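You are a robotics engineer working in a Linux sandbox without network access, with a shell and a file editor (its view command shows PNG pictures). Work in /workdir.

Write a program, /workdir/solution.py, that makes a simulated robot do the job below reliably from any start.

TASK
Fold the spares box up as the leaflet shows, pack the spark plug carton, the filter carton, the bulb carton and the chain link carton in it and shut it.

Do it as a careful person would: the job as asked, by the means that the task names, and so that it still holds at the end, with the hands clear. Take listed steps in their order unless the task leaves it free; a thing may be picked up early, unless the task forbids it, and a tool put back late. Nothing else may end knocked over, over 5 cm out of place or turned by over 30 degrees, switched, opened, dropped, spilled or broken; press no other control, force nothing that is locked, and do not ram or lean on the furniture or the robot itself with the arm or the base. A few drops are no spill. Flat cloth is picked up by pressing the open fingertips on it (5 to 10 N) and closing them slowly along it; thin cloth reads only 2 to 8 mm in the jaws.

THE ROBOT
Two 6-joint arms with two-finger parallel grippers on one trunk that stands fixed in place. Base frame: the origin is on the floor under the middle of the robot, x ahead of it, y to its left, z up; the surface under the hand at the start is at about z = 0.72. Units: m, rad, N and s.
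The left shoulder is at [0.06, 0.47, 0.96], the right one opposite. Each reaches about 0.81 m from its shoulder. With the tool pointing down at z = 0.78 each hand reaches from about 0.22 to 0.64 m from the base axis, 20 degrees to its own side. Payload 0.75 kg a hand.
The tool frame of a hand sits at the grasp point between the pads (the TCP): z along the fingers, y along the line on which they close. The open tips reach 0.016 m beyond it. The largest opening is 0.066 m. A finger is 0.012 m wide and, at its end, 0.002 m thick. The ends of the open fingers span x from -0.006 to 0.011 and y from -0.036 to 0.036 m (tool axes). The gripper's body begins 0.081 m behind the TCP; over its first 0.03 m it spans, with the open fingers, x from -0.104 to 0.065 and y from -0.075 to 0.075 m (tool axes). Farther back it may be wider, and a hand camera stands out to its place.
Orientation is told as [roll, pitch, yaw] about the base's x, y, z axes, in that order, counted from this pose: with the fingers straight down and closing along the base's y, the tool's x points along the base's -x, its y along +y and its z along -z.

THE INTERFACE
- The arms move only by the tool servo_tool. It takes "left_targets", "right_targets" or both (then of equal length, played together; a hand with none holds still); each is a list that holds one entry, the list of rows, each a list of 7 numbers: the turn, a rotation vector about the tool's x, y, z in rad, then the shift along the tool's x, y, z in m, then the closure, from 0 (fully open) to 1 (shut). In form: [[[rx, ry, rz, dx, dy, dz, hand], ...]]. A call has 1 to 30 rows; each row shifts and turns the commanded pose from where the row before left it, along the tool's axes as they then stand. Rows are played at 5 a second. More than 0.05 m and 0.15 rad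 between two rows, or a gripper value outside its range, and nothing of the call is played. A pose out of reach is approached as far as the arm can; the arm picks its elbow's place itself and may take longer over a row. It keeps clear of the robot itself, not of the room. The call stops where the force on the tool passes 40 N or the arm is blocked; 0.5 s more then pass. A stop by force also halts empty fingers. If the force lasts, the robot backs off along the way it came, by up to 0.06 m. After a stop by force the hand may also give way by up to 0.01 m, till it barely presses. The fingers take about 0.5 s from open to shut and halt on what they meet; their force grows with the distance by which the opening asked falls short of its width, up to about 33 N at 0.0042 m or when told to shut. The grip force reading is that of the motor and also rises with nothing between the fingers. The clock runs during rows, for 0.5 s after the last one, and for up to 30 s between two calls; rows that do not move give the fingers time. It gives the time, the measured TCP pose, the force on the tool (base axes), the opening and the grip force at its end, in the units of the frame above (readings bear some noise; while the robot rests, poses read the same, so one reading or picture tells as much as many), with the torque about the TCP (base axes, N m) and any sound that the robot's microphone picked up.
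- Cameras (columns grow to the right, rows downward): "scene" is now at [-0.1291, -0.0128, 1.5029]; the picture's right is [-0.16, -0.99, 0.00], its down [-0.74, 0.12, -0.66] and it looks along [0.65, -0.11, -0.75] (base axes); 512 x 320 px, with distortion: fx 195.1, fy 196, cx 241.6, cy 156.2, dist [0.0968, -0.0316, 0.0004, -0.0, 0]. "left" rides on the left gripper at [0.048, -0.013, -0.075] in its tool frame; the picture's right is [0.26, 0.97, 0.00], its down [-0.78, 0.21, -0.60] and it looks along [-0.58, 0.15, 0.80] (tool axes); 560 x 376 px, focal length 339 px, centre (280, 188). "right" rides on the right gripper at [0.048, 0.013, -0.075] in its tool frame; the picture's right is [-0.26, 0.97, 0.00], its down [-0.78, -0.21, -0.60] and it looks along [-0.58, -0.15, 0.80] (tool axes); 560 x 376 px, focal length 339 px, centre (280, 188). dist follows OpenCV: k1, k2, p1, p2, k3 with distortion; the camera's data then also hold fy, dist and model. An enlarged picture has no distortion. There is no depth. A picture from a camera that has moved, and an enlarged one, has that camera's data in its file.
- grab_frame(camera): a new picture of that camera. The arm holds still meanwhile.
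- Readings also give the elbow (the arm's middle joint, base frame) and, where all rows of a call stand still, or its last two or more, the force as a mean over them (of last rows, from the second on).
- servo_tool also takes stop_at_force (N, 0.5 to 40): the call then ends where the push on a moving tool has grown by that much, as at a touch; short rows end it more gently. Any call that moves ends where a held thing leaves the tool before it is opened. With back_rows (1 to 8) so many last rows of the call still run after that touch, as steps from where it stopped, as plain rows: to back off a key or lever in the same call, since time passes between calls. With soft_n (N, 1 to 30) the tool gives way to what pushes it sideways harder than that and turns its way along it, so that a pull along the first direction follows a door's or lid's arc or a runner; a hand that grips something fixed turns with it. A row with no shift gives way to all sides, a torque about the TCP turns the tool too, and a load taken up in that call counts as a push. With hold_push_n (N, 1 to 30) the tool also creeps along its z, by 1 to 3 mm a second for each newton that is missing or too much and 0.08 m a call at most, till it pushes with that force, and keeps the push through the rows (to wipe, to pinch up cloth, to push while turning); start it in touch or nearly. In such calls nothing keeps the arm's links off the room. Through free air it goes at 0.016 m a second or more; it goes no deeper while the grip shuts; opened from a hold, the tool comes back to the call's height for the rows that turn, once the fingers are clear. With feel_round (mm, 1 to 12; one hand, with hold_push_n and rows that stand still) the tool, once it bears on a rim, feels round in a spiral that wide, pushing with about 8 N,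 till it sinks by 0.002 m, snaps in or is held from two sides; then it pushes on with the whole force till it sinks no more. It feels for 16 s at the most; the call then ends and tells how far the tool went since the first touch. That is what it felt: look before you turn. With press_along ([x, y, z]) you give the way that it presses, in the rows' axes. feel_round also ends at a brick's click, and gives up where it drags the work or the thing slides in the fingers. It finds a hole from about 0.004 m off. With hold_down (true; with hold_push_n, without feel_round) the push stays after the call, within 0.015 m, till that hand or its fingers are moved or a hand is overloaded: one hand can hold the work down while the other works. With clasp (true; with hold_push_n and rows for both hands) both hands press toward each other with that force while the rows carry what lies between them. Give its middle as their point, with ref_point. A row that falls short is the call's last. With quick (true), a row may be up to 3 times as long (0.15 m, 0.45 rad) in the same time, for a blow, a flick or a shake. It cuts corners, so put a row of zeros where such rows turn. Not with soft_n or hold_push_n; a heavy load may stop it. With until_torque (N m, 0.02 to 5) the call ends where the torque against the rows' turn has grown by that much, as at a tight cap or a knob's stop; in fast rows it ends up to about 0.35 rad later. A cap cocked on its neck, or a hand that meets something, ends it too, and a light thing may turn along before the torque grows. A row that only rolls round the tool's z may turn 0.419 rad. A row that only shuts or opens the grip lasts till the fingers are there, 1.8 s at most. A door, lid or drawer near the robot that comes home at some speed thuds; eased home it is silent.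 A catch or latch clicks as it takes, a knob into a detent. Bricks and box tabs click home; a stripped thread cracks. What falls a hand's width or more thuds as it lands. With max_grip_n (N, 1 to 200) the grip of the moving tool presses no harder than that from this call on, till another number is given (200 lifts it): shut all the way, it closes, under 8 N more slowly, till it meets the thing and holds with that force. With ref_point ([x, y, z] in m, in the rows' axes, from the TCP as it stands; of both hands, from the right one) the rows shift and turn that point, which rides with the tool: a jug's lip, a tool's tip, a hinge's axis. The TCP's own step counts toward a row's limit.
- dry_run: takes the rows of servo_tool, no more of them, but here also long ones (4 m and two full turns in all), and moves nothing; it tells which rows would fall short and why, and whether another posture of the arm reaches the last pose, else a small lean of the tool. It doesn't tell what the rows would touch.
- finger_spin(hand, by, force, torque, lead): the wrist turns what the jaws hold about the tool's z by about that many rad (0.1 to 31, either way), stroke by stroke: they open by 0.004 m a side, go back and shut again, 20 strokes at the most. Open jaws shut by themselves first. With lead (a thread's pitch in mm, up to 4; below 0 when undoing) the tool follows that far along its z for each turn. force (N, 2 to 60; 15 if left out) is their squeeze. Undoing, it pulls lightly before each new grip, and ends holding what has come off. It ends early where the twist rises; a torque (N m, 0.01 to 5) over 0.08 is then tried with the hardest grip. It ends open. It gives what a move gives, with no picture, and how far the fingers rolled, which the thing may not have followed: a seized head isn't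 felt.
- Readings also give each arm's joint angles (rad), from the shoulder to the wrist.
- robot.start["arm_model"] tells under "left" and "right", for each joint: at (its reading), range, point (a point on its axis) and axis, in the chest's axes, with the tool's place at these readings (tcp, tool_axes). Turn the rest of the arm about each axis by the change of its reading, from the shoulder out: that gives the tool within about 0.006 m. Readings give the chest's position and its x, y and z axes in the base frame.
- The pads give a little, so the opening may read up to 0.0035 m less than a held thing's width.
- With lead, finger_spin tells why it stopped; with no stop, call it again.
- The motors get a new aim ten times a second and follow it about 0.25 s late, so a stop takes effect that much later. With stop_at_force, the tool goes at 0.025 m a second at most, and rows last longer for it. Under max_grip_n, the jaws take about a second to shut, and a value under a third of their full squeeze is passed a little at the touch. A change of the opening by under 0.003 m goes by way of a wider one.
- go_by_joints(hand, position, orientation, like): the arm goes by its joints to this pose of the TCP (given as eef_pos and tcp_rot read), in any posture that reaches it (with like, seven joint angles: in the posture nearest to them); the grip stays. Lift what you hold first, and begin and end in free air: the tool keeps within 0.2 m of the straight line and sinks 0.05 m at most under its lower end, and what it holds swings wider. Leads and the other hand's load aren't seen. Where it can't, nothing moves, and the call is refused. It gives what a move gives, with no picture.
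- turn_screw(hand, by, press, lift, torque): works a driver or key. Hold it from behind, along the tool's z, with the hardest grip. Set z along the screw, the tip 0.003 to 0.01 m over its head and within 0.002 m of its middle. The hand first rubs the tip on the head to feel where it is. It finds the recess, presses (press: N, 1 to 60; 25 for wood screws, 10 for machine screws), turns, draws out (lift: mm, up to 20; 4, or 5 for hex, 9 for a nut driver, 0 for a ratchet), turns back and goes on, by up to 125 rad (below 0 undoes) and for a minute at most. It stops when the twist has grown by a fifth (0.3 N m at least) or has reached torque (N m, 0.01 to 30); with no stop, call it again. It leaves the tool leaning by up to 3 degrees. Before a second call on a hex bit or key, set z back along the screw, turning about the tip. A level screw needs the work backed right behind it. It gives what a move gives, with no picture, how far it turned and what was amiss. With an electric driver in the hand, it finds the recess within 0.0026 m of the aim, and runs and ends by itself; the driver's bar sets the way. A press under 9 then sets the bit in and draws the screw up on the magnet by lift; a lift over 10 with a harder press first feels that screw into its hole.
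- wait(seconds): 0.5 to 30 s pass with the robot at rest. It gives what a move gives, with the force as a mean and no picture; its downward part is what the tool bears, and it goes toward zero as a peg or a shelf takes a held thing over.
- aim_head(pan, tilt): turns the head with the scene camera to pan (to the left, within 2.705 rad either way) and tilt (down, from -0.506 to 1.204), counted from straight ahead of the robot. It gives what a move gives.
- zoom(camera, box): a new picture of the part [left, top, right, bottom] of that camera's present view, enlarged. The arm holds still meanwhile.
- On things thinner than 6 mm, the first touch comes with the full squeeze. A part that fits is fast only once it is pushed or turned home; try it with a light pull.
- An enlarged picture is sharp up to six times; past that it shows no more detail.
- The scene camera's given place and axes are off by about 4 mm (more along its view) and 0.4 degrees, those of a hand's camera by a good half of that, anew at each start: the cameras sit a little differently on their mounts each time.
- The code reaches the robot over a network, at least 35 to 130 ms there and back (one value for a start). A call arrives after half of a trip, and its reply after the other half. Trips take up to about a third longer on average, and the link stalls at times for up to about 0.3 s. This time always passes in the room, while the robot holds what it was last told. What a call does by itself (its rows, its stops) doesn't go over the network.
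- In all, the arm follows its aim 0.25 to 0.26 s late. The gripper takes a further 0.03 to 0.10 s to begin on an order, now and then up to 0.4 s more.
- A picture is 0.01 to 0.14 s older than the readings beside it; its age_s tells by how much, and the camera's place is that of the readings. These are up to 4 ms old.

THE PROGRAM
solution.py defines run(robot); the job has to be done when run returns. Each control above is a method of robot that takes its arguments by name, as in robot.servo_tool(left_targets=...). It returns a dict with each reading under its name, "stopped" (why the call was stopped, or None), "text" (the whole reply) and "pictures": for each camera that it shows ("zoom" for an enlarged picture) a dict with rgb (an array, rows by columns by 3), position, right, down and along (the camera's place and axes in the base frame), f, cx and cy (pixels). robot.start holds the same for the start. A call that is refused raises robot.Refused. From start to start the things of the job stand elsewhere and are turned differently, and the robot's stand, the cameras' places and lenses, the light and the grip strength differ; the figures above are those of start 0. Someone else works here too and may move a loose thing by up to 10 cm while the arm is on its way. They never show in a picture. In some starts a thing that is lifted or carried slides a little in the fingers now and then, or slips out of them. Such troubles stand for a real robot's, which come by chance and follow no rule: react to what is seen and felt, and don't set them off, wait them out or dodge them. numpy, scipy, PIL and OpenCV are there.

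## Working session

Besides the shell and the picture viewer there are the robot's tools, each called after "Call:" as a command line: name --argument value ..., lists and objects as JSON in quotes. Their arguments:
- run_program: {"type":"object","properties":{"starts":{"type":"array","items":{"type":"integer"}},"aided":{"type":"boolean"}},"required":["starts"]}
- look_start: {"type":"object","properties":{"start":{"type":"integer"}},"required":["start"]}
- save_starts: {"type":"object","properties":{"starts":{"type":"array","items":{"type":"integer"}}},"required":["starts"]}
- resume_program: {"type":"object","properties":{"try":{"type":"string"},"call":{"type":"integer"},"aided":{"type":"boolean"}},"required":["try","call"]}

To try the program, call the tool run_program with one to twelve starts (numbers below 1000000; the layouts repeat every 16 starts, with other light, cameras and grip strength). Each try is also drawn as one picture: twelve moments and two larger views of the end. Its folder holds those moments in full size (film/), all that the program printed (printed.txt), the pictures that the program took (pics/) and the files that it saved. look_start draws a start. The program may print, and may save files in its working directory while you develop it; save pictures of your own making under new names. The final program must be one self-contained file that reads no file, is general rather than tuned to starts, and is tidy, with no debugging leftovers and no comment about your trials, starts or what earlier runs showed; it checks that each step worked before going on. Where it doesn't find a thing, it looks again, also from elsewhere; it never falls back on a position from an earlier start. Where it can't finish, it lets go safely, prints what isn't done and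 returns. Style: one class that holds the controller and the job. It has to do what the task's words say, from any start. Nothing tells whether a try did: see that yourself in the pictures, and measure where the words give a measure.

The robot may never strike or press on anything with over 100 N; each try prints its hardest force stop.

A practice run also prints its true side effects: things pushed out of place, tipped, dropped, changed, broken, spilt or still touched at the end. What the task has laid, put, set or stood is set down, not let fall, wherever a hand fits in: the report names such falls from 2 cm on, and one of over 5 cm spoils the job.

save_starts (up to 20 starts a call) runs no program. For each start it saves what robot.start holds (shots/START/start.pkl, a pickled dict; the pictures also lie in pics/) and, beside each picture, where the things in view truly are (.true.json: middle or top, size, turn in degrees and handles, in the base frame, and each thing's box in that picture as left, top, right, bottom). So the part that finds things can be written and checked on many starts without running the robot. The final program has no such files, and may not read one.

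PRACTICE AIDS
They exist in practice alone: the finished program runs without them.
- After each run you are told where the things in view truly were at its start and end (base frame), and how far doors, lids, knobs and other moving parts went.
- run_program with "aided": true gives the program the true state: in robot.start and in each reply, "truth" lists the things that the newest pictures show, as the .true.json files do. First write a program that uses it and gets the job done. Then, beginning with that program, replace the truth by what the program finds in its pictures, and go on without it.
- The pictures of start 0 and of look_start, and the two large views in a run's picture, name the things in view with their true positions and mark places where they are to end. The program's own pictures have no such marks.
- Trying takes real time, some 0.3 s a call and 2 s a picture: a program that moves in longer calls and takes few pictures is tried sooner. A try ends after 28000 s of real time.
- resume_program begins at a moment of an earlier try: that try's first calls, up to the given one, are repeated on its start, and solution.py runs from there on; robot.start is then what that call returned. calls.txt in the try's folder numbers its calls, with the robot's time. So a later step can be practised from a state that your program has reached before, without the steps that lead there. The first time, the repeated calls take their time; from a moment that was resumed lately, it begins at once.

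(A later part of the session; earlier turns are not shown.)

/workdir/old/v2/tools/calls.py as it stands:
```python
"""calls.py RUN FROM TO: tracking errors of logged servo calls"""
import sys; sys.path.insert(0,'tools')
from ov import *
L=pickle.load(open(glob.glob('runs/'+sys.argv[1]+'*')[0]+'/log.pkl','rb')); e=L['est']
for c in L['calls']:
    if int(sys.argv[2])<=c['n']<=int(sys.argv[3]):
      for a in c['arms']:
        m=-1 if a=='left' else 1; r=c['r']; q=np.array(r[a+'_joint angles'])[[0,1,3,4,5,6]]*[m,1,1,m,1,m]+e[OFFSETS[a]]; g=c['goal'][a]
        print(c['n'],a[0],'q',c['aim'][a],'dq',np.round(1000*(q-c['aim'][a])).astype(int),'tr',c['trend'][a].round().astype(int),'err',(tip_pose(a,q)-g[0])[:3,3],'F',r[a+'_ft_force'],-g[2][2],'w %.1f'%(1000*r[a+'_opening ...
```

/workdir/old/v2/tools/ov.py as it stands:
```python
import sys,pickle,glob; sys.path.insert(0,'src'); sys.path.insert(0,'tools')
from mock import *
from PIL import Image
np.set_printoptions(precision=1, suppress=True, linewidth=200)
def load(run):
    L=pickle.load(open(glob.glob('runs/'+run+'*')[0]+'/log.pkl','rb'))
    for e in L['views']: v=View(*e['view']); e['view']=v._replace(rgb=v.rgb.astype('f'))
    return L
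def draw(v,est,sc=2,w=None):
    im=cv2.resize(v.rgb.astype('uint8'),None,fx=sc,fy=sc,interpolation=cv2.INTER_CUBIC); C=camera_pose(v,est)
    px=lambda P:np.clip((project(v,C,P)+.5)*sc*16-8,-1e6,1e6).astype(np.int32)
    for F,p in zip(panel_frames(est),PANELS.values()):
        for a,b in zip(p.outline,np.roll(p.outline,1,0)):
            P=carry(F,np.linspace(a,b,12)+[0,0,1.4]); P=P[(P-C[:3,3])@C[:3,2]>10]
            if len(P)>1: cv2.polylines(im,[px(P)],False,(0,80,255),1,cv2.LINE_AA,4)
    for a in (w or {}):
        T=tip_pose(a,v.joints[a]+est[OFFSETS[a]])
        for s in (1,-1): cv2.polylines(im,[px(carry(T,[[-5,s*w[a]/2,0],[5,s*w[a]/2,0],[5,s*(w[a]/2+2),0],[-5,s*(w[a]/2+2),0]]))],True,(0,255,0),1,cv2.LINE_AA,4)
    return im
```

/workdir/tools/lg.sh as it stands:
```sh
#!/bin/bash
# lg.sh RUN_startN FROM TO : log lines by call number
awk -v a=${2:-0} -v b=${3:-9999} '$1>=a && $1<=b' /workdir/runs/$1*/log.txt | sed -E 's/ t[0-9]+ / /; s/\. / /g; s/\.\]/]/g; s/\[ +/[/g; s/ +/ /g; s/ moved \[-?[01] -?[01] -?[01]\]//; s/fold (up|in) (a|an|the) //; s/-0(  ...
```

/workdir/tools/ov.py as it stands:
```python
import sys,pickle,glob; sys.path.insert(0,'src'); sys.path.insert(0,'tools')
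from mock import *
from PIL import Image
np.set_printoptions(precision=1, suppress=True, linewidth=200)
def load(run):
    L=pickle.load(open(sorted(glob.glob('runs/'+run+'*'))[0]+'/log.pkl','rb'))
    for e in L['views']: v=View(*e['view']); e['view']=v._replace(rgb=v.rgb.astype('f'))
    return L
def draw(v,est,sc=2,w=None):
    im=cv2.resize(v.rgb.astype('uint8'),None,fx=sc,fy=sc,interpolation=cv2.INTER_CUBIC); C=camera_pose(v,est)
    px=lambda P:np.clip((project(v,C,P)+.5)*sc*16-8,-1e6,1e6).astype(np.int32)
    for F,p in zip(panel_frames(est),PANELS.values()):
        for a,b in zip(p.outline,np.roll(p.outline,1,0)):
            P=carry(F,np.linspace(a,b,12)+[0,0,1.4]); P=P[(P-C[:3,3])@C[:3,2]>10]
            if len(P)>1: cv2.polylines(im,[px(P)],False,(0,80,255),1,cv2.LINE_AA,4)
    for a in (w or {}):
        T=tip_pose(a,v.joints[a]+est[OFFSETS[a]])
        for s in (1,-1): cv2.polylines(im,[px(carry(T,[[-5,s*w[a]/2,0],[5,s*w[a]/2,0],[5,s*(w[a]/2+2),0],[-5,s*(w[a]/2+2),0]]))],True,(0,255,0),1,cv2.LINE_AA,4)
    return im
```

```bash
cd /workdir; cat src/f_job.py src/g_pack.py
```

```text
    # ---- The job ----

    def angle(self, name):
        return self.estimate[HINGE[name]]

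    def front_is_shut(self):
        return self.angle('front') > 80 and self.angle('rim') + self.angle('inner') > 165

    def lid_slope(self):
        """The angle at which the lid's middle is seen from the foot of the back wall."""
        return bearing(arc(self.angle('back'), 48) + arc(self.angle('back') + self.angle('lid'), 110))

    def survey(self):
        """Find everything, and learn from the flat blank where the hands and cameras truly are."""
        for arm in ARMS:
            self.swing(arm, pose(HOME[arm], hand_axes(90)))
        for extra in range(4):
            self.find_blank()
            self.find_room()
            frame, views = box_frame(self.estimate), [self.box_view()]
            for arm, spot in (('left', [0, -70, 0]), ('right', [0, 30, 0])):
                goals = [goal for distance in (200, 280) for goal in self.outlooks(arm, carry(frame, spot), distance, (0, 25))
                         if goal.pose[2, 3] > BENCH_Z + 130]
                for goal in self.spread_out(arm, goals or self.outlooks(arm, carry(frame, spot), 380, (15, 30)), 5 + extra):
                    self.travel(arm, goal)
                    views.append(self.hand_view(arm))
                self.go_home(arm)
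            if self.box_stays() and self.calibrate(views + [self.box_view()]):
                self.find_room()
                return self.find_cartons()
        raise Trouble('the cameras do not agree on where the box is')

    def spread_out(self, arm, goals, count):
        """Some of the goals, with postures as unlike each other as can be."""
        if len(goals) <= count:
            return goals
        q = solve_arm(arm, np.array([goal.pose for goal in goals]))
        chosen = [q[:, 5].argmin()]
        while len(chosen) < count:
            chosen.append(np.linalg.norm((q[:, None] - q[chosen]) * [3, 2, 1, 1, 1.5, 0.6], axis=2).min(1).argmax())
        return [goals[k] for k in sorted(chosen, key=lambda k: q[k, 5])]

    def go_home(self, arm):
        self.travel(arm, Goal(pose(HOME[arm], hand_axes(90))))

    def glance(self, arm, point, distance, like):
        """A hand's picture of a point, from a posture near some joint angles: a list of one view, or of none."""
        goals = self.outlooks(arm, point, distance, (0, 15, 28))
        if not goals:
            return []
        self.travel(arm, min(goals, key=lambda goal: np.linalg.norm(solve_arm(arm, goal.pose) - like)))
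        return [self.hand_view(arm)]

    def seek_carton(self, name):
        """Look along the bench with the hands' cameras for a carton that the scene camera does not show."""
        for arm, spots in (('left', (150, 350, -50)), ('right', (-100, -300, 80))):
            for along in spots:
                views = self.glance(arm, carry(self.bench, [along, 60, 0]), 260, self.aim[arm])
                carton = self.fit_in_box(name, views) or self.fit_carton(name, views, self.bench, BENCH + 60)
                if carton:
                    break
            self.go_home(arm)
            if carton:
                return carton
        raise Trouble(f'the {name} carton is not to be seen')

    def fit_in_box(self, name, views):
        return self.fit_carton(name, views, box_frame(self.estimate), (170, 135), (CARD, CARD + 21))

    def find_cartons(self, box_views=()):
        """Find each carton, in the box or else on the bench."""
        views = [self.scene_view(carry(self.bench, [150, 60, 0]), 900)]
        for name in CARTONS:
            self.cartons[name] = (self.fit_in_box(name, box_views) or self.fit_carton(name, views, self.bench, BENCH + 60)
                                  or self.seek_carton(name))

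    def look(self, focus=(0, 0, 20), other=None, doubtful=()):
        """Measure the box with the scene camera and the right hand's; from elsewhere too if it is not seen well."""
        used = []

        def merit(goal):
            turned = np.abs(solve_arm('right', goal.pose) - self.aim['right']).max()
            unlike = min([np.linalg.norm((goal.pose - earlier)[:3, 3]) for earlier in used], default=0)
            return min(unit(goal.pose[:2, 3] - point[:2]) @ beyond, 0.4) - 0.15 * turned + unlike / 100

        for _ in range(4):
            point = carry(box_frame(self.estimate), focus)
            beyond = unit(point[:2] - 1000 * np.array(self.scene['position'][:2]))
            goals = self.outlooks('right', point, 280, (0, 12)) or self.outlooks('right', point, 330, (15, 30))
            goal = max(goals, key=merit, default=Goal(pose(HOME['right'], hand_axes(90))))
            self.travel('right', goal)
            used.append(goal.pose)
            views, guess = [self.box_view(focus), self.hand_view('right')], self.estimate
            if self.measure(views, guess if other is None else other, doubtful) < GOOD_FIT:
                self.estimate = np.r_[self.estimate[PLACE], guess[3:]]
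                doubtful = [name for name in FOLDS if name in doubtful or not (name in SHUT_FRONT and self.front_is_shut())]
            elif np.linalg.norm(carry(box_frame(self.estimate), focus) - point) < 60:
                return views
        raise Trouble('the box is not to be seen well')

    def perform(self, strokes):
        """Do strokes on the box. Returns whether all went as planned; if not, the hands have let go."""
        frame, flips = box_frame(self.estimate), {}
        if 'right' not in by_arm(strokes):
            self.go_home('right')
        for arm, goals in by_arm(strokes).items():
            flips[arm] = self.ease(arm, goals, frame[None], self.inside())[0].argmax()
            if not self.travel(arm, placed(frame, goals, flips[arm])[0]):
                self.rise(arm)
                return False
        if not self.box_stays():
            return False
        for stroke in strokes:
            arm, start = stroke.arm, self.tip(stroke.arm)
            good = self.go(arm, *placed(frame, stroke.goals, flips[arm]), speed=stroke.speed, rest=stroke.rest)
            if stroke.retreat and (not good or self.lag(arm)[2] > 10):
                self.go(arm, *placed(frame, stroke.retreat, flips[arm]), speed=80)
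                good = False
            if not good or stroke.width and not stroke.width[0] < self.opening(arm) < stroke.width[1]:
                if stroke.hauls:
                    self.tries['haul'] += 1
                    there = self.tip(arm) @ np.linalg.inv(start) @ frame
                    self.estimate = np.r_[there[:2, 3], bearing(there[:, 0]), self.estimate[3:]]
                for arm in flips:
                    self.rise(arm)
                return False
            time.sleep(stroke.hold)
        return True

    def work(self, strokes, expected, focus=(0, 0, 20), doubtful=()):
        """Do strokes that should leave the box as expected, and see what they did."""
        before, inside = self.estimate, self.inside()
        self.estimate, other = (expected, before) if self.perform(strokes) else (self.estimate, expected)
        if 'left' in by_arm(strokes):
            self.go_home('left')
        self.look(focus, other, doubtful)
        shift = box_frame(self.estimate) @ np.linalg.inv(box_frame(before))
        for name in inside:
            self.cartons[name] = self.cartons[name]._replace(frame=shift @ self.cartons[name].frame)

    def make_room(self, stages):
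        """Move the box to where the next of the coming tasks can be done."""
        flat = max(self.angle(('side', side)) for side in (1, -1)) <= 55
        for margin in (7, 0):
            for target in self.stations(stages, np.zeros(1) if flat else np.arange(-180, 180, 9.0), margin)[:400]:
                strokes = self.haul(target)
                if strokes:
                    return self.work(strokes, np.r_[target, self.estimate[3:]])
        raise Trouble(f'there is no room to {stages[0][0].name}')

    def far_side_first(self):
        return sorted((1, -1), key=lambda side: -side * cos(self.estimate[2]))

    def side_tasks(self, side):
        name = ('side', side)
        angle, tries = self.angle(name), self.tries[name]
        if angle < 15:
            strokes = self.pry_side(side, (43, 43.5, 45)[tries % 3], (-1, 1, 0, 2, -2)[tries % 5])
            yield [Task('raise a side', [strokes], {name: 23}, (70 * side, 0, 10), [(140 * side, 86, 0)])]
        if angle < 75 - tries and max(self.angle((ear, side)) for ear in EARS) < 30:
            yield [Task('fold up a side', [self.bend_flap(name, max(angle, 20), 138, 0)], {name: 81}, (50 * side, 0, 20))]

    def tray_tasks(self):
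        angle, sides = self.angle, self.far_side_first()
        for side in sorted(sides, key=lambda side: angle(('side', side)) < 15):
            yield from self.side_tasks(side)
        yield [Task('fold in an ear', [self.fold_ear(side, end)], {(ear, side): 85}, (40 * side, 35 * end, 20), [(110 * side, 80 * end, 0)])
               for side in sides for ear, end in EARS.items() if angle((ear, side)) < 68]
        front, walls = angle('front'), {side: angle(('side', side)) if angle(('back ear', side)) > 30 else 78 for side in sides}
        if front < 30:
            ways = [self.crease_front(side, wall, max(angle(('back ear', side)), 68)) for side, wall in walls.items()
                    if wall >= min(70, max(walls.values()))]
            front = 46
            yield [Task('raise the front wall', ways, {'front': front}, (0, -70, 30), [(0, -170, 0)], True)]
        yield [Task('fold the inner wall over', [self.roll_front(front, angle('rim') + angle('inner'))], SHUT_FRONT, (0, -50, 30))]

    def lid_tasks(self):
        angle, back = self.angle, self.lid_slope()
        presses = self.tries['press the tabs home']
        if self.front_is_shut() and self.clicks < 2 and presses < 3:
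            yield [Task('press the tabs home', [self.press_down(-65, 26 + 6 * presses)], {}, (0, 0, 20))]
        if back < 5 and min(angle(name) for name in (('wing', 1), ('wing', -1), 'tuck')) < 15:
            back = 11
            strokes = self.crease_back(42 + 3 * self.tries['back'], 7)
            yield [Task('crease the back wall', [strokes], {'back': back}, (0, 110, 10), LID_RESTS)]
        for side in self.far_side_first():
            name, focus = ('wing', side), (40 * side, 160, 20)
            if angle(name) < 55:
                yield [Task('raise a wing', [self.bend_flap(name, angle(name), 122, back)], {name: 71}, focus, LID_RESTS)]
            if angle(name) < (90 if back < 28 else 84) - self.tries[name]:
                strokes = self.flatten_wing(name, back, min(29 + 2 * self.tries[name], 37))
                yield [Task('fold in a wing', [strokes], {name: 96}, focus, LID_RESTS)]
        if angle('tuck') < 58:
            strokes = self.bend_flap('tuck', angle('tuck'), 114 + 3 * self.tries['tuck'], back)
            yield [Task('fold up the tuck', [strokes], {'tuck': 66}, (0, 200, 20), LID_RESTS)]
        if back < 28:
            yield [Task('raise the back wall', [self.crease_back(88, 5)], {'back': 37, 'lid': 3}, (0, 90, 50), LID_RESTS, True)]

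    def folding_tasks(self):
        """What is left of the folding, as stages in the leaflet's order; within a stage the order is free."""
        return [stage for stage in [*([] if self.front_is_shut() else self.tray_tasks()), *self.lid_tasks()] if stage]

    @staticmethod
    def packing_tasks(names):
        """These stand for the packing when room is sought: the left hand must reach each carton's place."""
        return [Task(f'pack the {name} carton',
                     [[Stroke([touch(np.array([*CARTONS[name][2], 13]), hand_axes(0, -90, lean), 36)], arm='left')]
                      for lean in (15, 25)], {}, (0, 0, 20)) for name in names]

    def shutting_task(self):
        if self.angle('back') + self.angle('lid') > 155:
            ways = [self.press_down(-45, 4, SETTING)]
        else:
            raising = self.raise_by_wall() if self.angle('lid') > 25 else self.raise_by_lid(np.clip(self.lid_slope(), 36, 55))
            ways = [self.shut_lid(raising, max(self.angle('tuck'), 58))]
        return Task('shut the lid', ways, {'back': 89, 'lid': 90, 'tuck': 89}, (0, 0, 50))

    def attempt(self, stages):
        """Do a task of the first stage if there is room for one here, else move the box."""
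        here = self.estimate[None, PLACE]
        tasks = [task for task in stages[0] if self.room_for(task, here)[0] > -2]
        if not tasks:
            return self.make_room(stages)
        task = min(tasks, key=lambda task: self.room_for(task, here)[0])
        strokes = max(task.ways, key=lambda way: self.ease_of(way, here)[0])
        self.tries.update([task.name, *task.outcome])
        self.work(strokes, folded(self.estimate, task.outcome), task.focus, task.outcome)

    def fold_box(self):
        for _ in range(50):
            stages = self.folding_tasks()
            if not stages:
                return
            self.attempt(stages + [self.packing_tasks(CARTONS), [self.shutting_task()]])
        raise Trouble(f'could not {stages[0][0].name}')

    def is_packed(self, name):
        """Whether a carton lies flat in the box, clear of the wings, the tuck and the places still to be filled."""
        carton, frame = self.cartons[name], box_frame(self.estimate)
        outline = seen_from(frame, carry(carton.frame, carton.size * grid(*[np.linspace(-0.5, 0.5, 7)] * 2, [1])))
        if block_gap(outline, [-73, -46, 0], [73, 68, 37]).max() > 0:
            return False
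        return all(block_gap(outline[:, :2] - slot, -half, half).min() > 2 for other, (size, _, slot) in CARTONS.items()
                   for half in [np.array(size[1::-1]) / 2] if other not in self.inside())

    def finger_room(self, arm, name, goals):
        """How much room a hand has for goals at a carton, as they are and flipped."""
        rooms = self.ease(arm, goals, np.eye(4)[None], CARTONS)[0]
        for flip in np.flatnonzero(rooms > 0):
            cloud = hand_cloud(placed(np.eye(4), goals, flip)[-1])
            x, y, z = seen_from(box_frame(self.estimate), cloud).T
            outside = np.maximum(np.abs(x) - 86.6, np.abs(y) - 67.5)
            walls = np.maximum(outside * np.sign(outside[0]) - 2, z - 51)
            rooms[flip] = min(rooms[flip], 9 + 3 * min(walls.min(), self.clearance(cloud, [name]), z.min() + 1))
        return rooms

    def carrying(self, name, arms=ARMS):
        """The best arm and goals for taking a carton and for putting it in its place, and its width in the jaws."""
        carton, best = self.cartons[name], (-np.inf, None)
        slot = box_frame(self.estimate) @ shifted(*CARTONS[name][2], CARD + 0.5)

        def down_to(tip, opening):
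            return [Goal(shifted(0, 0, 72) @ tip, opening), Goal(tip, opening)]

        for arm, crosswise, pitch, share in product(arms, (0, 1), (-32, -25, -15, 0, 15, 25, 32), (-1, 0, 1)):
            length, width = carton.size[[crosswise, 1 - crosswise]]
            if width > 46:
                continue
            point = np.array([share * min(length / 2 - 10, 22), 0, max(carton.size[2] - 11, 8)])
            frame = carton.frame @ pose([0, 0, 0], about([0, 0, 1], 90 * crosswise))
            takes = [(down_to(frame @ pose(point - [0, 0, abs(roll) / 6], about([1, 0, 0], roll) @ hand_axes(90, 0, pitch)), width + slack),
                      0.5 * abs(roll) + 0.2 * (20 - slack)) for roll in (0, -11, 11, -22, 22) for slack in (20, 10)]
            puts = [(down_to(slot @ pose([aside, 0, 0], about([0, 0, 1], yaw)) @ pose(point, hand_axes(90, 0, pitch)), width + 6),
                     abs(aside)) for yaw in (90, -90) for aside in (0, -3, 3)]
            for flip, ends in enumerate(zip(*[self.easiest(arm, name, options) for options in (takes, puts)])):
                merit = sum(end[0] for end in ends) - 0.1 * abs(pitch) - 3 * abs(share) - 2 * crosswise
                if merit > best[0]:
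                    best = merit, (arm, *[placed(np.eye(4), end[1], flip) for end in ends], width)
        return best[1]

    def easiest(self, arm, name, options):
        """Of options, each of goals and a cost: the best one's merit and goals, as they are and flipped."""
        rooms = np.array([self.finger_room(arm, name, goals) for goals, _ in options])
        merits = np.where(rooms > 0, np.minimum(rooms, 20) - [[cost] for _, cost in options], -np.inf)
        return [(merit.max(), options[merit.argmax()][0]) for merit in merits.T]

    def close_look(self, arm, name):
        """Find a carton again with the hand that is to take it; False if it is gone."""
        for _ in range(3):
            way, before = self.carrying(name, [arm]), self.cartons[name].frame
            if not way:
                break
            base = before[2, 3] - BENCH_Z
            views = self.glance(arm, carry(before, [0, 0, 15]), 125, solve_arm(arm, way[1][0].pose))
            if not views and self.travel(arm, Goal(way[1][0].pose)):
                views = [self.hand_view(arm)]
            carton = self.fit_carton(name, views, before, (300, 300), {min(base, CARD), base})
            if not carton:
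                return False
            self.cartons[name] = carton
            if np.linalg.norm((carton.frame - before)[:3, 3]) < 12:
                break
        return True

    def slide(self, name):
        """Draw a carton that the jaws cannot get at to where there is more room, by its far edge or else by its top."""
        carton, frame, options = self.cartons[name], box_frame(self.estimate), []
        top = carry(carton.frame, [0, 0, carton.size[2]])
        arm = min(ARMS, key=lambda arm: np.linalg.norm(top - SHOULDER[arm]))
        if name in self.inside():
            shift, spots = (carry(frame, [*CARTONS[name][2], 0]) - top) * [1, 1, 0], [top]
        else:
            ways = np.array([(*arc(angle, reach), 0) for angle in range(0, 360, 90) for reach in (45, 90)])
            paths = top + (ways @ carton.frame[:3, :3].T)[:, None] * [[0.5], [1]]
            room = np.min([self.footing(paths) - 15, self.clearance(paths, [name]), body_gap(paths) - 60,
                           cKDTree(carry(frame, self.box_points())).query(paths)[0].min(1)], 0)
            far = np.maximum(np.linalg.norm(paths[:, 1] - SHOULDER[arm], axis=1), 620)
            best = np.argmax(np.minimum(room, 65) - far / 2 - 100 * (room < 25))
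            shift = paths[best, 1] - top
            spots = [top - carton.frame[:3, :3] @ (unit(ways[best]) * (carton.size / 2 + 7)) - [0, 0, 4], top]
        for (cost, spot), aside, lean in product(enumerate(spots), range(-180, 180, 15), (10, 25, 40, 46)):
            axes = hand_axes(bearing(shift) + aside + 90, bearing(shift) + aside, lean)
            goals = [touch(spot + share * shift + [0, 0, up + 5 * sin(lean)], axes, 16, 0, press) for share, up, press in
                     ((0, 70, 0), (0, -1, 0), (0, -1, 10), (1, -1, 12), (1, 70, 0))]
            if spot is top or lean * cos(aside) > 20:
                options.append((goals, 15 * cost + lean / 10 + abs(aside) / 45))
        flip, (merit, goals) = max(enumerate(self.easiest(arm, name, options)), key=lambda end: end[1][0])
        goals = placed(np.eye(4), goals, flip)
        if merit > -np.inf and self.travel(arm, goals[0]) and not self.go(arm, *goals[1:], speed=50):
            self.rise(arm)

    def fetch(self, arm, name):
        """Take a carton and set it in the box; if the box is gone or something is in the way, set it back."""
        if not self.close_look(arm, name):
            return
        way = self.carrying(name, [arm])
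        if not way:
            return self.slide(name)
        _, take, put, width = way

        def bring(move, goal, **options):
            return move(arm, goal._replace(opening=0), **options) and self.opening(arm) > 10

        if not (self.travel(arm, take[0]) and self.go(arm, take[1], speed=90) and bring(self.go, take[1], rest=4)
                and abs(self.opening(arm) - width) < 6):
            return self.rise(arm, max(width, self.opening(arm)) + 8)
        above = take[0]
        self.fallen.add(name)
        for spot in (put, take):
            if bring(self.go, above, speed=90) and bring(self.travel, spot[0]):
                above = spot[0]
                if (spot is take or self.box_stays()) and bring(self.go, spot[1], speed=70, rest=1) and self.lag(arm)[2] < 12:
                    self.fallen.remove(name)
                    break
        self.go(arm, self.goal[arm]._replace(opening=above.opening), rest=2)
        self.go(arm, above, speed=90)

    def pack(self):
        """Go on until a look shows all cartons lying in the box, and the box stands where it can be shut."""
        for _ in range(30):
            self.go_home('left')
            views = self.look()
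            self.go_home('right')
            self.find_cartons(views)
            left_out = [name for name in CARTONS if not self.is_packed(name) or name in self.fallen and self.carrying(name)]
            if not left_out and self.room_for(self.shutting_task(), self.estimate[None, PLACE])[0] > 0:
                return
            left_out.sort(key=lambda name: (self.tries[name], np.linalg.norm(self.cartons[name].frame[:2, 3] - self.estimate[:2])))
            here, tasks = self.estimate[None, PLACE], self.packing_tasks(left_out)
            way = left_out and self.tries[left_out[0]] % 4 < 3 and self.carrying(left_out[0])
            if way:
                self.fetch(way[0], left_out[0])
            elif left_out and self.room_for(tasks[0], here)[0] > 7:
                self.slide(left_out[0])
            else:
                self.make_room([stage for stage in (tasks, [self.shutting_task()]) if stage])
            self.tries.update(left_out[:1])
        raise Trouble(f'not in the box: {", ".join(left_out)}' if left_out else 'there is no room to shut the lid')

    def is_shut(self):
        """Whether the lid lies level and hides the cartons. Its print is as red as the bulb's carton."""
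        views = [self.box_view(), self.hand_view('right')]
        return (self.angle('back') > 82 and self.angle('back') + self.angle('lid') > 175
                and not any(self.fit_in_box(name, views) for name in CARTONS if name != 'bulb'))

    def shut(self):
        for _ in range(6):
            self.attempt([[self.shutting_task()]])
            if self.is_shut():
                return
        raise Trouble('the lid does not stay shut')

    def run(self):
        steps = [('finding the things', self.survey), ('folding the box', self.fold_box),
                 ('packing the cartons', self.pack), ('shutting the box', self.shut)]
        try:
            while steps:
                steps[0][1]()
                del steps[0]
            print('The box is folded, packed and shut.')
        except (Trouble, self.robot.Refused) as trouble:
            print(f'Not done: {", ".join(name for name, _ in steps)} ({trouble}).')
        for arm in ARMS:
            with suppress(self.robot.Refused):
                if self.tip(arm)[2, 3] < BENCH_Z + 100:
                    self.rise(arm)
                self.go_home(arm)
```

```bash
cd /workdir; sh tools/lg.sh 063_start68 125 262 190; echo ======; sh tools/lg.sh 063_start74 120 200 190
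```

```text
131 ear [] [440 -226 123] moved [1 -4 -1] s-73 be-84 | q732 [1 1 1] 
142 ear [] [437 -219 125] moved [-4 6 1] be+84 | q744 [1 0 0] 
152 move [1.8] [379 -333 -37] moved [-1 5 0] s+82 | q764 [4 0 0] 
162 raise the front wall [2.0] [378 -330 -37] moved [-5 3 0] fro48 | q708 [4 2 0] 
171 STOP row 6 (right hand): the force on the tool passed 
173 FAILED fold the inner wall over [1.8, 64.4]
177 fold the inner wall over [1.8, 64.4] [412 -289 -38] moved [30 39 -1] fro54 rim51 inn5 s-81 | q646 [3 1 0] 
190 fold the inner wall over [1.8, 14.4] [426 -271 -37] moved [11 17 1] rim33 | q718 [3 1 0] 
200 move [1.8] [358 -264 -91] moved [-4 2 0] | q604 [4 0 0] 
207 STOP row 15 (right hand): the force on the tool passed
209 FAILED fold the inner wall over [1.8]
213 fold the inner wall over [1.8] [387 -263 -92] moved [25 1 -1] rim50 inn22 | q666 [4 0 1] 
223 FAILED fold the inner wall over [1.8, 2.7]
226 fold the inner wall over [1.8, 2.7] [449 -262 -91] moved [58 1 0] fro23 | q607 [3 1 0] inn6
229 fold the inner wall over [] [449 -262 -91] moved [-3 -1 0] | q631 [3 1 0] inn6
240 move [1.8] [376 -337 -37] moved [-4 1 0] | q809 [4 0 1] inn8
250 raise the front wall [1.8] [376 -335 -37] moved [-4 2 -1] fro45 rim45 | q732 [4 2 0] inn9 be-6
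260 FAILED fold the inner wall over [2.3, 2.7]
======
123 ear [] [403 -233 107] moved [-3 6 -2] s+69 fe+85 | q613 [0 0 0] 
132 ear [] [404 -227 109] moved [1 6 2] s+76 be+84 | q597 [0 2 1] 
141 move [1.8] [416 -229 29] s+83 | q777 [0 2 0] 
152 raise the front wall [1.8] [417 -205 40] moved [1 22 11] fro41 | q744 [0 1 0] inn-7
162 FAILED fold the inner wall over [1.8, 3.5]
165 fold the inner wall over [1.8, 3.5] [400 -186 39] moved [-17 18 -1] fro52 rim31 inn18 | q641 [0 2 0] 
175 FAILED fold the inner wall over [1.8, 2.7]
178 fold the inner wall over [1.8, 2.7] [362 -138 39] moved [-38 46 0] fro22 rim41 | q633 [1 1 1] fro-6 inn12
182 fold the inner wall over [] [362 -138 39] fro19 rim33 inn33 | q658 [0 1 1] 
191 move [1.8] [328 -246 -5] moved [2 2 0] fro24 inn20 | q723 [0 2 0] inn10 be+6
```

```bash
cd /workdir; grep -h "fold the inner wall over \[" runs/06[0-3]_start*/log.txt | grep -v FAILED | cut -c1-150 | awk 'NR<=60' | sed -E 's/^[0-9]+ t[0-9]+ fold the inner wall over//' | head -70; cat tools/calls.py
```

```text
 [1.8, 10.8] [ 455. -257.  212.] moved [-2. -5. -0.] fro90 rim80 inn99 s+89 fe+90 s-89 fe-90 | q637 [-0.  1.  0.] 
 [2.1, 10.3] [ 431. -294.  235.] moved [-0. -2.  0.] fro90 rim79 inn100 s+89 fe+90 s-89 fe-90 | q632 [1. 1. 0.] 
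 [1.9, 9.2] [ 365. -417.  -33.] moved [-1.  3.  0.] fro90 rim75 inn104 s+89 fe+90 s-89 fe-90 | q764 [ 1. -1.  0.] 
 [] [ 441. -390.   12.] moved [21.  4. -5.] tuc75 w-87 | q463 [ 0. -0. -0.] w+-11
 [1.8, 10.4] [ 479. -318.  217.] moved [ 1. -7. -1.] fro90 rim80 inn99 s+89 fe+90 s-89 fe-90 | q619 [-0.  2.  1.] 
 [1.9, 9.0] [ 426. -204.   34.] moved [-10.  -1.   1.] fro90 rim77 inn102 s+89 fe+90 s-89 fe-90 | q681 [0. 1. 0.] 
 [1.9, 10.2] [ 438. -378.  231.] moved [ 3. -3. -1.] fro90 rim81 inn98 s+90 fe+90 s-90 fe-90 | q689 [-2.  0.  1.] 
 [1.8, 10.3] [ 354. -255.    7.] moved [-3.  8.  1.] fro90 rim80 inn99 s+89 fe+90 s-89 fe-90 | q714 [ 1.  0. -1.] 
 [2.1, 10.9] [ 410. -266.  228.] moved [-1. -1.  0.] fro90 rim80 inn99 s+89 fe+90 s-89 fe-90 | q651 [ 0.  1. -0.] 
 [1.9, 9.2] [ 375. -400.  -33.] moved [ 3. 12. -0.] fro90 rim78 inn101 s+89 fe+90 s-89 fe-90 | q709 [-0. -0.  0.] 
 [2.1, 10.7] [ 342. -291.    1.] moved [-2.  7. -0.] fro90 rim80 inn99 s+89 fe+90 s-89 fe-90 | q658 [ 1. -1. -0.] bac
 [2.1, 9.4] [ 363. -322.  -32.] moved [2. 6. 1.] fro90 rim78 inn101 s+89 fe+90 s-89 fe-89 | q714 [ 2.  1. -1.] be-10
 [1.9, 10.5] [ 327. -236.   -8.] moved [-1.  4.  0.] fro90 rim80 inn99 s+90 fe+90 s-90 fe-90 | q791 [-0. -0. -0.] be+
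 [1.9, 10.2] [ 443. -383.  228.] moved [ 6. -5. -0.] fro90 rim80 inn98 s+89 fe+90 s-89 fe-90 | q661 [-2. -1.  0.] 
 [1.8, 9.4] [ 381. -335.  -33.] moved [-0.  8.  2.] fro90 rim79 inn100 s+89 s-89 fe-90 | q713 [ 1.  0. -1.] 
 [1.8, 9.1] [ 382. -341.  -37.] moved [2. 6. 1.] fro90 rim74 inn104 s+88 fe+90 s-88 fe-89 | q739 [ 2.  2. -0.] 
 [1.9, 10.6] [ 337. -279.   -0.] moved [-2.  3. -0.] fro90 rim80 inn100 s+89 fe+90 s-89 | q829 [1. 1. 0.] 
 [1.8, 10.5] [ 433. -309.  229.] moved [ 3. -4.  0.] fro90 rim81 inn98 s+90 fe+90 s-90 fe-90 | q634 [ 0.  2. -0.] 
 [1.9, 9.5] [ 379. -328.  -33.] moved [0. 4. 0.] fro90 rim76 inn103 s+89 fe+90 s-89 fe-90 | q736 [ 3.  1. -0.] 
 [2.0, 20.5] [ 354. -309.    6.] moved [-5.  9.  1.] fro90 rim79 inn100 s+89 fe+90 s-89 fe-90 | q737 [ 1. -0. -0.] 
 [1.8, 9.4] [ 358. -256.   14.] moved [-6.  7.  2.] fro90 rim78 inn101 s+89 fe+90 s-89 fe-90 | q723 [-1.  1. -1.] 
 [1.9, 9.5] [ 337. -289.    1.] moved [-6.  7.  2.] fro90 rim76 inn102 s+89 fe+90 s-89 fe-90 | q764 [ 1.  1. -1.] 
 [1.8, 9.4] [ 384. -324.  -29.] moved [4. 6. 1.] fro90 rim77 inn102 s+89 fe+90 s-89 fe-90 | q731 [ 2.  1. -1.] 
 [2.1, 9.3] [ 343. -295.  -24.] moved [-0.  4.  1.] fro90 rim78 inn101 s+89 fe+90 s-89 | q757 [ 1. -0. -0.] 
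 [1.9, 9.3] [ 387. -331.  -37.] moved [2. 8. 0.] fro90 rim78 inn101 s+89 fe+90 s-89 fe-90 | q700 [ 2.  3. -0.] 
 [1.9, 9.9] [ 387. -319.  -39.] moved [ 3.  4. -0.] fro90 rim80 inn99 s+90 fe+90 s-90 fe-90 | q729 [-0.  2.  0.] 
 [2.0, 9.2] [ 385. -336.  -36.] moved [4. 5. 0.] fro90 rim76 inn103 s+89 s-89 fe-89 | q717 [ 1.  2. -1.] be-6
 [1.8, 10.9] [ 401. -347.  214.] moved [-2. -5. -0.] fro90 rim80 inn99 s+90 fe+90 s-90 fe-90 | q638 [1. 2. 1.] 
 [1.9, 10.6] [ 406. -236.   29.] moved [-5.  3.  1.] fro90 rim81 inn98 s+89 fe+90 s-89 fe-90 | q629 [ 0.  1. -1.] 
 [1.8, 9.7] [ 424. -279.  226.] moved [ 4. -8. -0.] fro90 rim79 inn100 s+89 fe+90 s-89 fe-90 | q628 [-0.  0.  0.] 
 [1.8, 64.4] [ 412. -289.  -38.] moved [30. 39. -1.] fro54 rim51 inn5 s-81 | q646 [3. 1. 0.] 
 [1.8, 14.4] [ 426. -271.  -37.] moved [11. 17.  1.] rim33 | q718 [ 3.  1. -0.] 
 [1.8] [ 387. -263.  -92.] moved [25.  1. -1.] rim50 inn22 | q666 [4. 0. 1.] 
 [1.8, 2.7] [ 449. -262.  -91.] moved [58.  1.  0.] fro23 | q607 [3. 1. 0.] inn6
 [] [ 449. -262.  -91.] moved [-3. -1. -0.]  | q631 [3. 1. 0.] inn6
 [2.3, 2.7] [ 415. -285.  -37.] moved [35. 48.  0.] fro20 rim49 | q729 [ 4.  1. -0.] 
 [] [ 415. -285.  -37.] moved [-4. -1.  0.]  | q809 [ 4.  1. -0.] 
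 [1.8, 2.6] [ 455. -237.  -38.] moved [37. 43.  0.] fro23 rim49 | q712 [ 2.  2. -0.] fe+7
 [2.2, 2.7] [ 419. -246.  -93.] moved [57.  0. -0.] fro18 rim49 | q614 [3. 1. 0.] 
 [1.8, 2.7] [ 408. -276.  -30.] moved [28. 55. -0.] fro22 rim49 | q653 [3. 2. 0.] fro6 inn-5
 [] [ 408. -276.  -30.] moved [-3. -2. -0.]  | q787 [4. 2. 0.] 
 [1.7, 9.9] [ 357. -313.    5.] moved [-3.  5.  1.] fro90 rim78 inn101 s+89 fe+90 s-89 fe-90 | q675 [0. 0. 0.] 
 [1.7, 10.4] [ 357. -264.    6.] moved [-1.  4.  1.] fro90 rim81 inn98 s+90 fe+90 s-90 fe-90 | q811 [-1. -0. -1.] 
 [1.9, 9.6] [ 330. -276.    3.] moved [-12.   4.   2.] fro90 rim76 inn103 s+89 fe+90 s-89 fe-90 | q770 [ 2. -0. -0.] 
 [1.8, 9.2] [ 413. -305.  220.] moved [-1. -7.  1.] fro90 rim75 inn104 s+89 s-89 fe-90 | q667 [ 1.  0. -1.] 
 [1.8, 3.5] [ 400. -186.   39.] moved [-17.  18.  -1.] fro52 rim31 inn18 | q641 [-0.  2.  0.] 
 [1.8, 2.7] [ 362. -138.   39.] moved [-38.  46.  -0.] fro22 rim41 | q633 [1. 1. 1.] fro-6 inn12
 [] [ 362. -138.   39.] moved [-1. -1. -1.] fro19 rim33 inn33 | q658 [0. 1. 1.] 
 [2.3, 20.7] [ 331. -180.   -6.] moved [ 4. 62. -0.] fro23 rim43 | q667 [ 1.  1. -0.] fro-9 inn10 fe-8
 [] [ 331. -180.   -6.] moved [-1. -1.  0.]  | q790 [2. 1. 0.] fro-5 inn10
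 [1.8, 2.6] [ 337. -115.   -8.] moved [ 7. 59. -0.] fro26 | q673 [0. 0. 0.] fro-10 inn12 fe-8
 [] [ 337. -115.   -8.] moved [-0. -0. -0.]  | q832 [1. 0. 0.] fro-6 inn12
 [] [ 342. -252.   32.] moved [-3. -5. -0.] be+75 | q867 [0. 2. 0.] fro-6 inn130
 [] [ 339. -254.   32.] moved [-3. -4. -0.]  | q857 [0. 2. 1.] fro-6 inn130
 [] [ 336. -256.   33.] moved [-3. -4.  0.]  | q844 [ 0.  1. -0.] fro-5 inn130
 [] [ 331. -259.   33.] moved [-5. -4.  0.]  | q832 [0. 2. 0.] fro-5 inn130
 [1.9, 10.8] [ 382. -317.  -11.] moved [0. 6. 0.] fro90 rim80 inn99 s+90 fe+90 s-90 fe-90 | q737 [ 1. -0. -0.] be+5
"""calls.py RUN FROM TO"""
import sys; sys.path.insert(0,'tools')
from ov import *
L=pickle.load(open(sorted(glob.glob('runs/'+sys.argv[1]+'*'))[0]+'/log.pkl','rb'))
for c in L['calls']:
    if int(sys.argv[2])<=c['n']<=int(sys.argv[3]):
        ks=[k for k in L['marks'] if k<c['n']]; est=pickle.loads(L['marks'][max(ks)])[0]['estimate'] if ks else L['views'][0]['est']
        class R: start=c['r']
        b=BoxPacker(R); b.estimate=est; B=box_frame(est)
        for a in c['arms']:
            T=b.tip(a); g=Goal(*c['goal'][a]); print(c['n'],'t%.1f'%c['r']['t'],a[0],'tip',seen_from(B,T[:3,3]),'err',B[:3,:3].T@(T-g.pose)[:3,3],'F',B[:3,:3].T@c['r'][a+'_ft_force'],'M',np.round(B[:3,:3].T@c['r'][a+'_moment']*10,1),'w %.1f/%.0f g %.0f'%(b.opening(a),g.opening,c['r'][a+'_gripper_force']),(c['r']['stopped'] or '')[:60])
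```

```bash
cd /workdir; python3 tools/calls.py 063_start68 164 187; echo; python3 tools/calls.py 063_start74 154 175; echo; grep "inner wall over" runs/063_start66/log.txt runs/063_start67/log.txt runs/063_start73/log.txt | cut -c1-120
```

```text
164 t522.7 r tip [   1.9 -149.3  117.9] err [ 1.9  0.3 -0.6] F [ 4.   0.8 -1.7] M [0.3 0.7 0.3] w 43.8/44 g 0 
166 t525.4 r tip [  -0.4 -118.3   50. ] err [-0.4 -0.2 -2.2] F [-2.1 -1.1  3.3] M [ 0.9  0.5 -0.2] w 43.8/44 g 0 
167 t527.5 r tip [   0.7 -118.2   49.6] err [ 0.7 -0.  -2.6] F [-1.9 -0.8  3.2] M [-0.7  0.5 -0.1] w 1.8/0 g 32 
168 t531.9 r tip [  0.4 -45.8  56.3] err [ 0.4  0.3 -2.7] F [-4.6 -9.8 17.6] M [-1.7  1.1 -0.8] w 2.0/0 g 34 
169 t536.7 r tip [  2.3 -22.7  66.7] err [2.3 1.  4. ] F [-0.2 -0.8 11.2] M [-1.8  1.5  0.5] w 43.8/44 g 0 
170 t540.6 r tip [  2.4 -56.6  60.1] err [ 2.4 10.2  3.7] F [2.9 8.2 7.5] M [ 2.2  0.1 -0.8] w 64.4/64 g 0 
171 t542.3 r tip [  3.4 -59.5  48.1] err [ 3.4  5.1 39.7] F [-1.6 -2.3  5. ] M [2.1 0.1 0. ] w 64.4/0 g 0 stopped in row 6 (right hand): the force on the tool passed 
172 t543.9 r tip [  4.  -60.4  49.3] err [ 0.7 -0.8 -0.8] F [ 1.6  1.8 -1.3] M [ 1.3 -0.9 -0.9] w 66.0/66 g 0 
173 t545.8 r tip [  3.6 -60.3 155.9] err [ 0.8 -1.1 -2.2] F [-0.1 -0.9 -3.3] M [ 0.3 -0.7 -0.5] w 66.0/66 g 0 
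174 t550.5 r tip [ 46.6  63.3 279. ] err [ 0.5  0.3 -3.4] F [-4.9 -5.9 -2. ] M [ 0.3 -1.   0.3] w 66.0/66 g 0 
178 t567.7 r tip [  1.1 -75.  135.5] err [1.1 0.6 0.8] F [0.8 0.3 3.4] M [-0.5  0.3 -0.9] w 44.2/44 g 0 
180 t570.3 r tip [  0.  -97.   52.8] err [0.  1.2 1.1] F [1.  2.1 2.1] M [-0.5  0.7  0.3] w 44.2/44 g 0 
181 t572.5 r tip [ -0.7 -99.1  50.9] err [-0.7 -1.  -0.7] F [0.3 1.7 2.4] M [-0.3  0.2  0.3] w 1.8/0 g 33 
182 t574.8 r tip [  1.6 -55.3  51.7] err [ 1.6 -0.4 -3.4] F [ -4.7 -10.   14. ] M [-1.3  0.2 -1.8] w 1.8/0 g 33 
183 t579.0 r tip [ -0.8 -31.3  64.3] err [-0.8 -2.4 -0.4] F [2.5 1.9 2.5] M [-1.3  0.6  0.2] w 54.3/54 g 0 
184 t583.1 r tip [ -1.4 -68.   53.2] err [-1.4 -1.1 -3.2] F [ 1.9  5.4 -2.9] M [-0.8 -0.6 -0.7] w 64.4/64 g 0 
185 t587.0 r tip [  0.8 -56.3  24.2] err [ 0.8  8.3 15.8] F [-2.8 -2.4 28.7] M [ 2.4  2.7 -0.7] w 14.4/0 g 33 
186 t591.0 r tip [  2.2 -38.2  27.9] err [ 2.2 28.4 20.5] F [-4.5  2.6 30.8] M [ 6.5  2.  -0.4] w 2.9/0 g 33 
187 t593.2 r tip [  0.8 -52.2 111. ] err [ 0.8 -0.6 -0.4] F [ 0.6 -1.3 -4.2] M [0.3 0.1 0.4] w 66.0/66 g 0 

155 t476.3 r tip [  -1.3 -119.    48.1] err [-1.3  3.  -0.3] F [ 7.4 -6.3 -4. ] M [0.2 1.8 0.5] w 44.0/44 g 0 
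156 t478.4 r tip [  -2.1 -117.9   46.1] err [-2.1  4.  -2.3] F [ 8.3 -5.4  0. ] M [ 0.3  1.3 -0.1] w 1.8/0 g 32 
157 t483.2 r tip [ -2.1 -45.7  57.1] err [-2.1  0.4 -1.8] F [-8.4 -0.8 14.8] M [-0.6  2.1 -2.3] w 1.9/0 g 32 
158 t488.3 r tip [  0.4 -25.1  67.5] err [ 0.4 -1.4  4.8] F [-7.   0.8 13.5] M [-2.2  1.9 -1. ] w 48.4/44 g 0 
159 t492.3 r tip [ -2.5 -62.9  53.1] err [-2.5  3.9 -3.3] F [ 5.9  0.4 -0.9] M [-0.4  0.2 -0.5] w 64.3/64 g 0 
160 t496.2 r tip [ -1.5 -57.1  11.5] err [-1.5  7.5  3.1] F [-1.3  3.4 14.3] M [ 2.7 13.5 -2.7] w 3.5/0 g 32 
161 t497.5 r tip [ -1.6 -63.   10.4] err [-1.6  1.6  0. ] F [5.8 0.3 0.4] M [ 0.8  0.9 -0.6] w 23.6/24 g 1 
162 t499.3 r tip [ -1.2 -61.7 118.2] err [-1.2 -0.6  0.1] F [-0.1 -0.9 -3.5] M [-0.6 -0.3  0. ] w 23.5/24 g 0 
163 t503.1 r tip [ -70.6 -157.6  279.3] err [-0.8  1.8  0.7] F [-0.4  0.3 -2.9] M [-0.7 -0.2 -0.9] w 66.0/66 g 0 
166 t518.3 r tip [ -1.2 -89.  135. ] err [-1.2  1.8  0.2] F [ 0.4 -0.1  2.3] M [1.  0.4 0.6] w 44.0/44 g 0 
168 t520.8 r tip [  -1.8 -102.4   51.1] err [-1.8  1.2  1.7] F [ 0.6 -0.   3. ] M [0.5 0.9 0.5] w 44.0/44 g 0 
169 t522.8 r tip [  -3.8 -103.1   48.8] err [-3.8  0.5 -0.6] F [-2.8 -1.3  1.2] M [ 0.8 -1.3  0.3] w 1.8/0 g 32 
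170 t525.3 r tip [ -2.8 -57.8  48.9] err [-2.8 -3.7 -6.4] F [-5.6 -3.9  9.8] M [-0.6  0.6  0.7] w 1.8/0 g 32 
171 t529.6 r tip [ -3.6 -33.3  60.8] err [-3.6 -4.8 -3.8] F [-5.1  1.3  4.8] M [-1.6  0.3 -0.5] w 53.1/53 g 0 
172 t533.2 r tip [ -5.3 -66.6  51. ] err [-5.3  0.2 -5.5] F [ 6.5  0.6 -4.1] M [-0.4  0.7 -0.5] w 64.1/64 g 0 
173 t537.2 r tip [ -3.8 -63.3   7.6] err [-3.8  1.3 -0.8] F [-3.4  1.2  4.1] M [ 1.4 -1.6  0. ] w 2.7/0 g 32 
174 t538.4 r tip [ -3.2 -64.7  10.9] err [-3.2 -0.1  0.5] F [ 6.7  0.1 -3.3] M [-0.1  0.8 -0.4] w 22.8/23 g 0 
175 t540.3 r tip [ -1.8 -60.8 117.9] err [-1.8  0.4 -0.2] F [-0.1 -0.1 -3.2] M [-0.7 -0.6 -0.5] w 22.7/23 g 0 

runs/063_start66/log.txt:159 t477 fold the inner wall over [1.9, 10.6] [ 406. -236.   29.] moved [-5.  3.  1.] fro90 rim
runs/063_start67/log.txt:178 t509 fold the inner wall over [1.8, 9.7] [ 424. -279.  226.] moved [ 4. -8. -0.] fro90 rim7
runs/063_start73/log.txt:203 t554 fold the inner wall over [1.8, 9.2] [ 413. -305.  220.] moved [-1. -7.  1.] fro90 rim7
```

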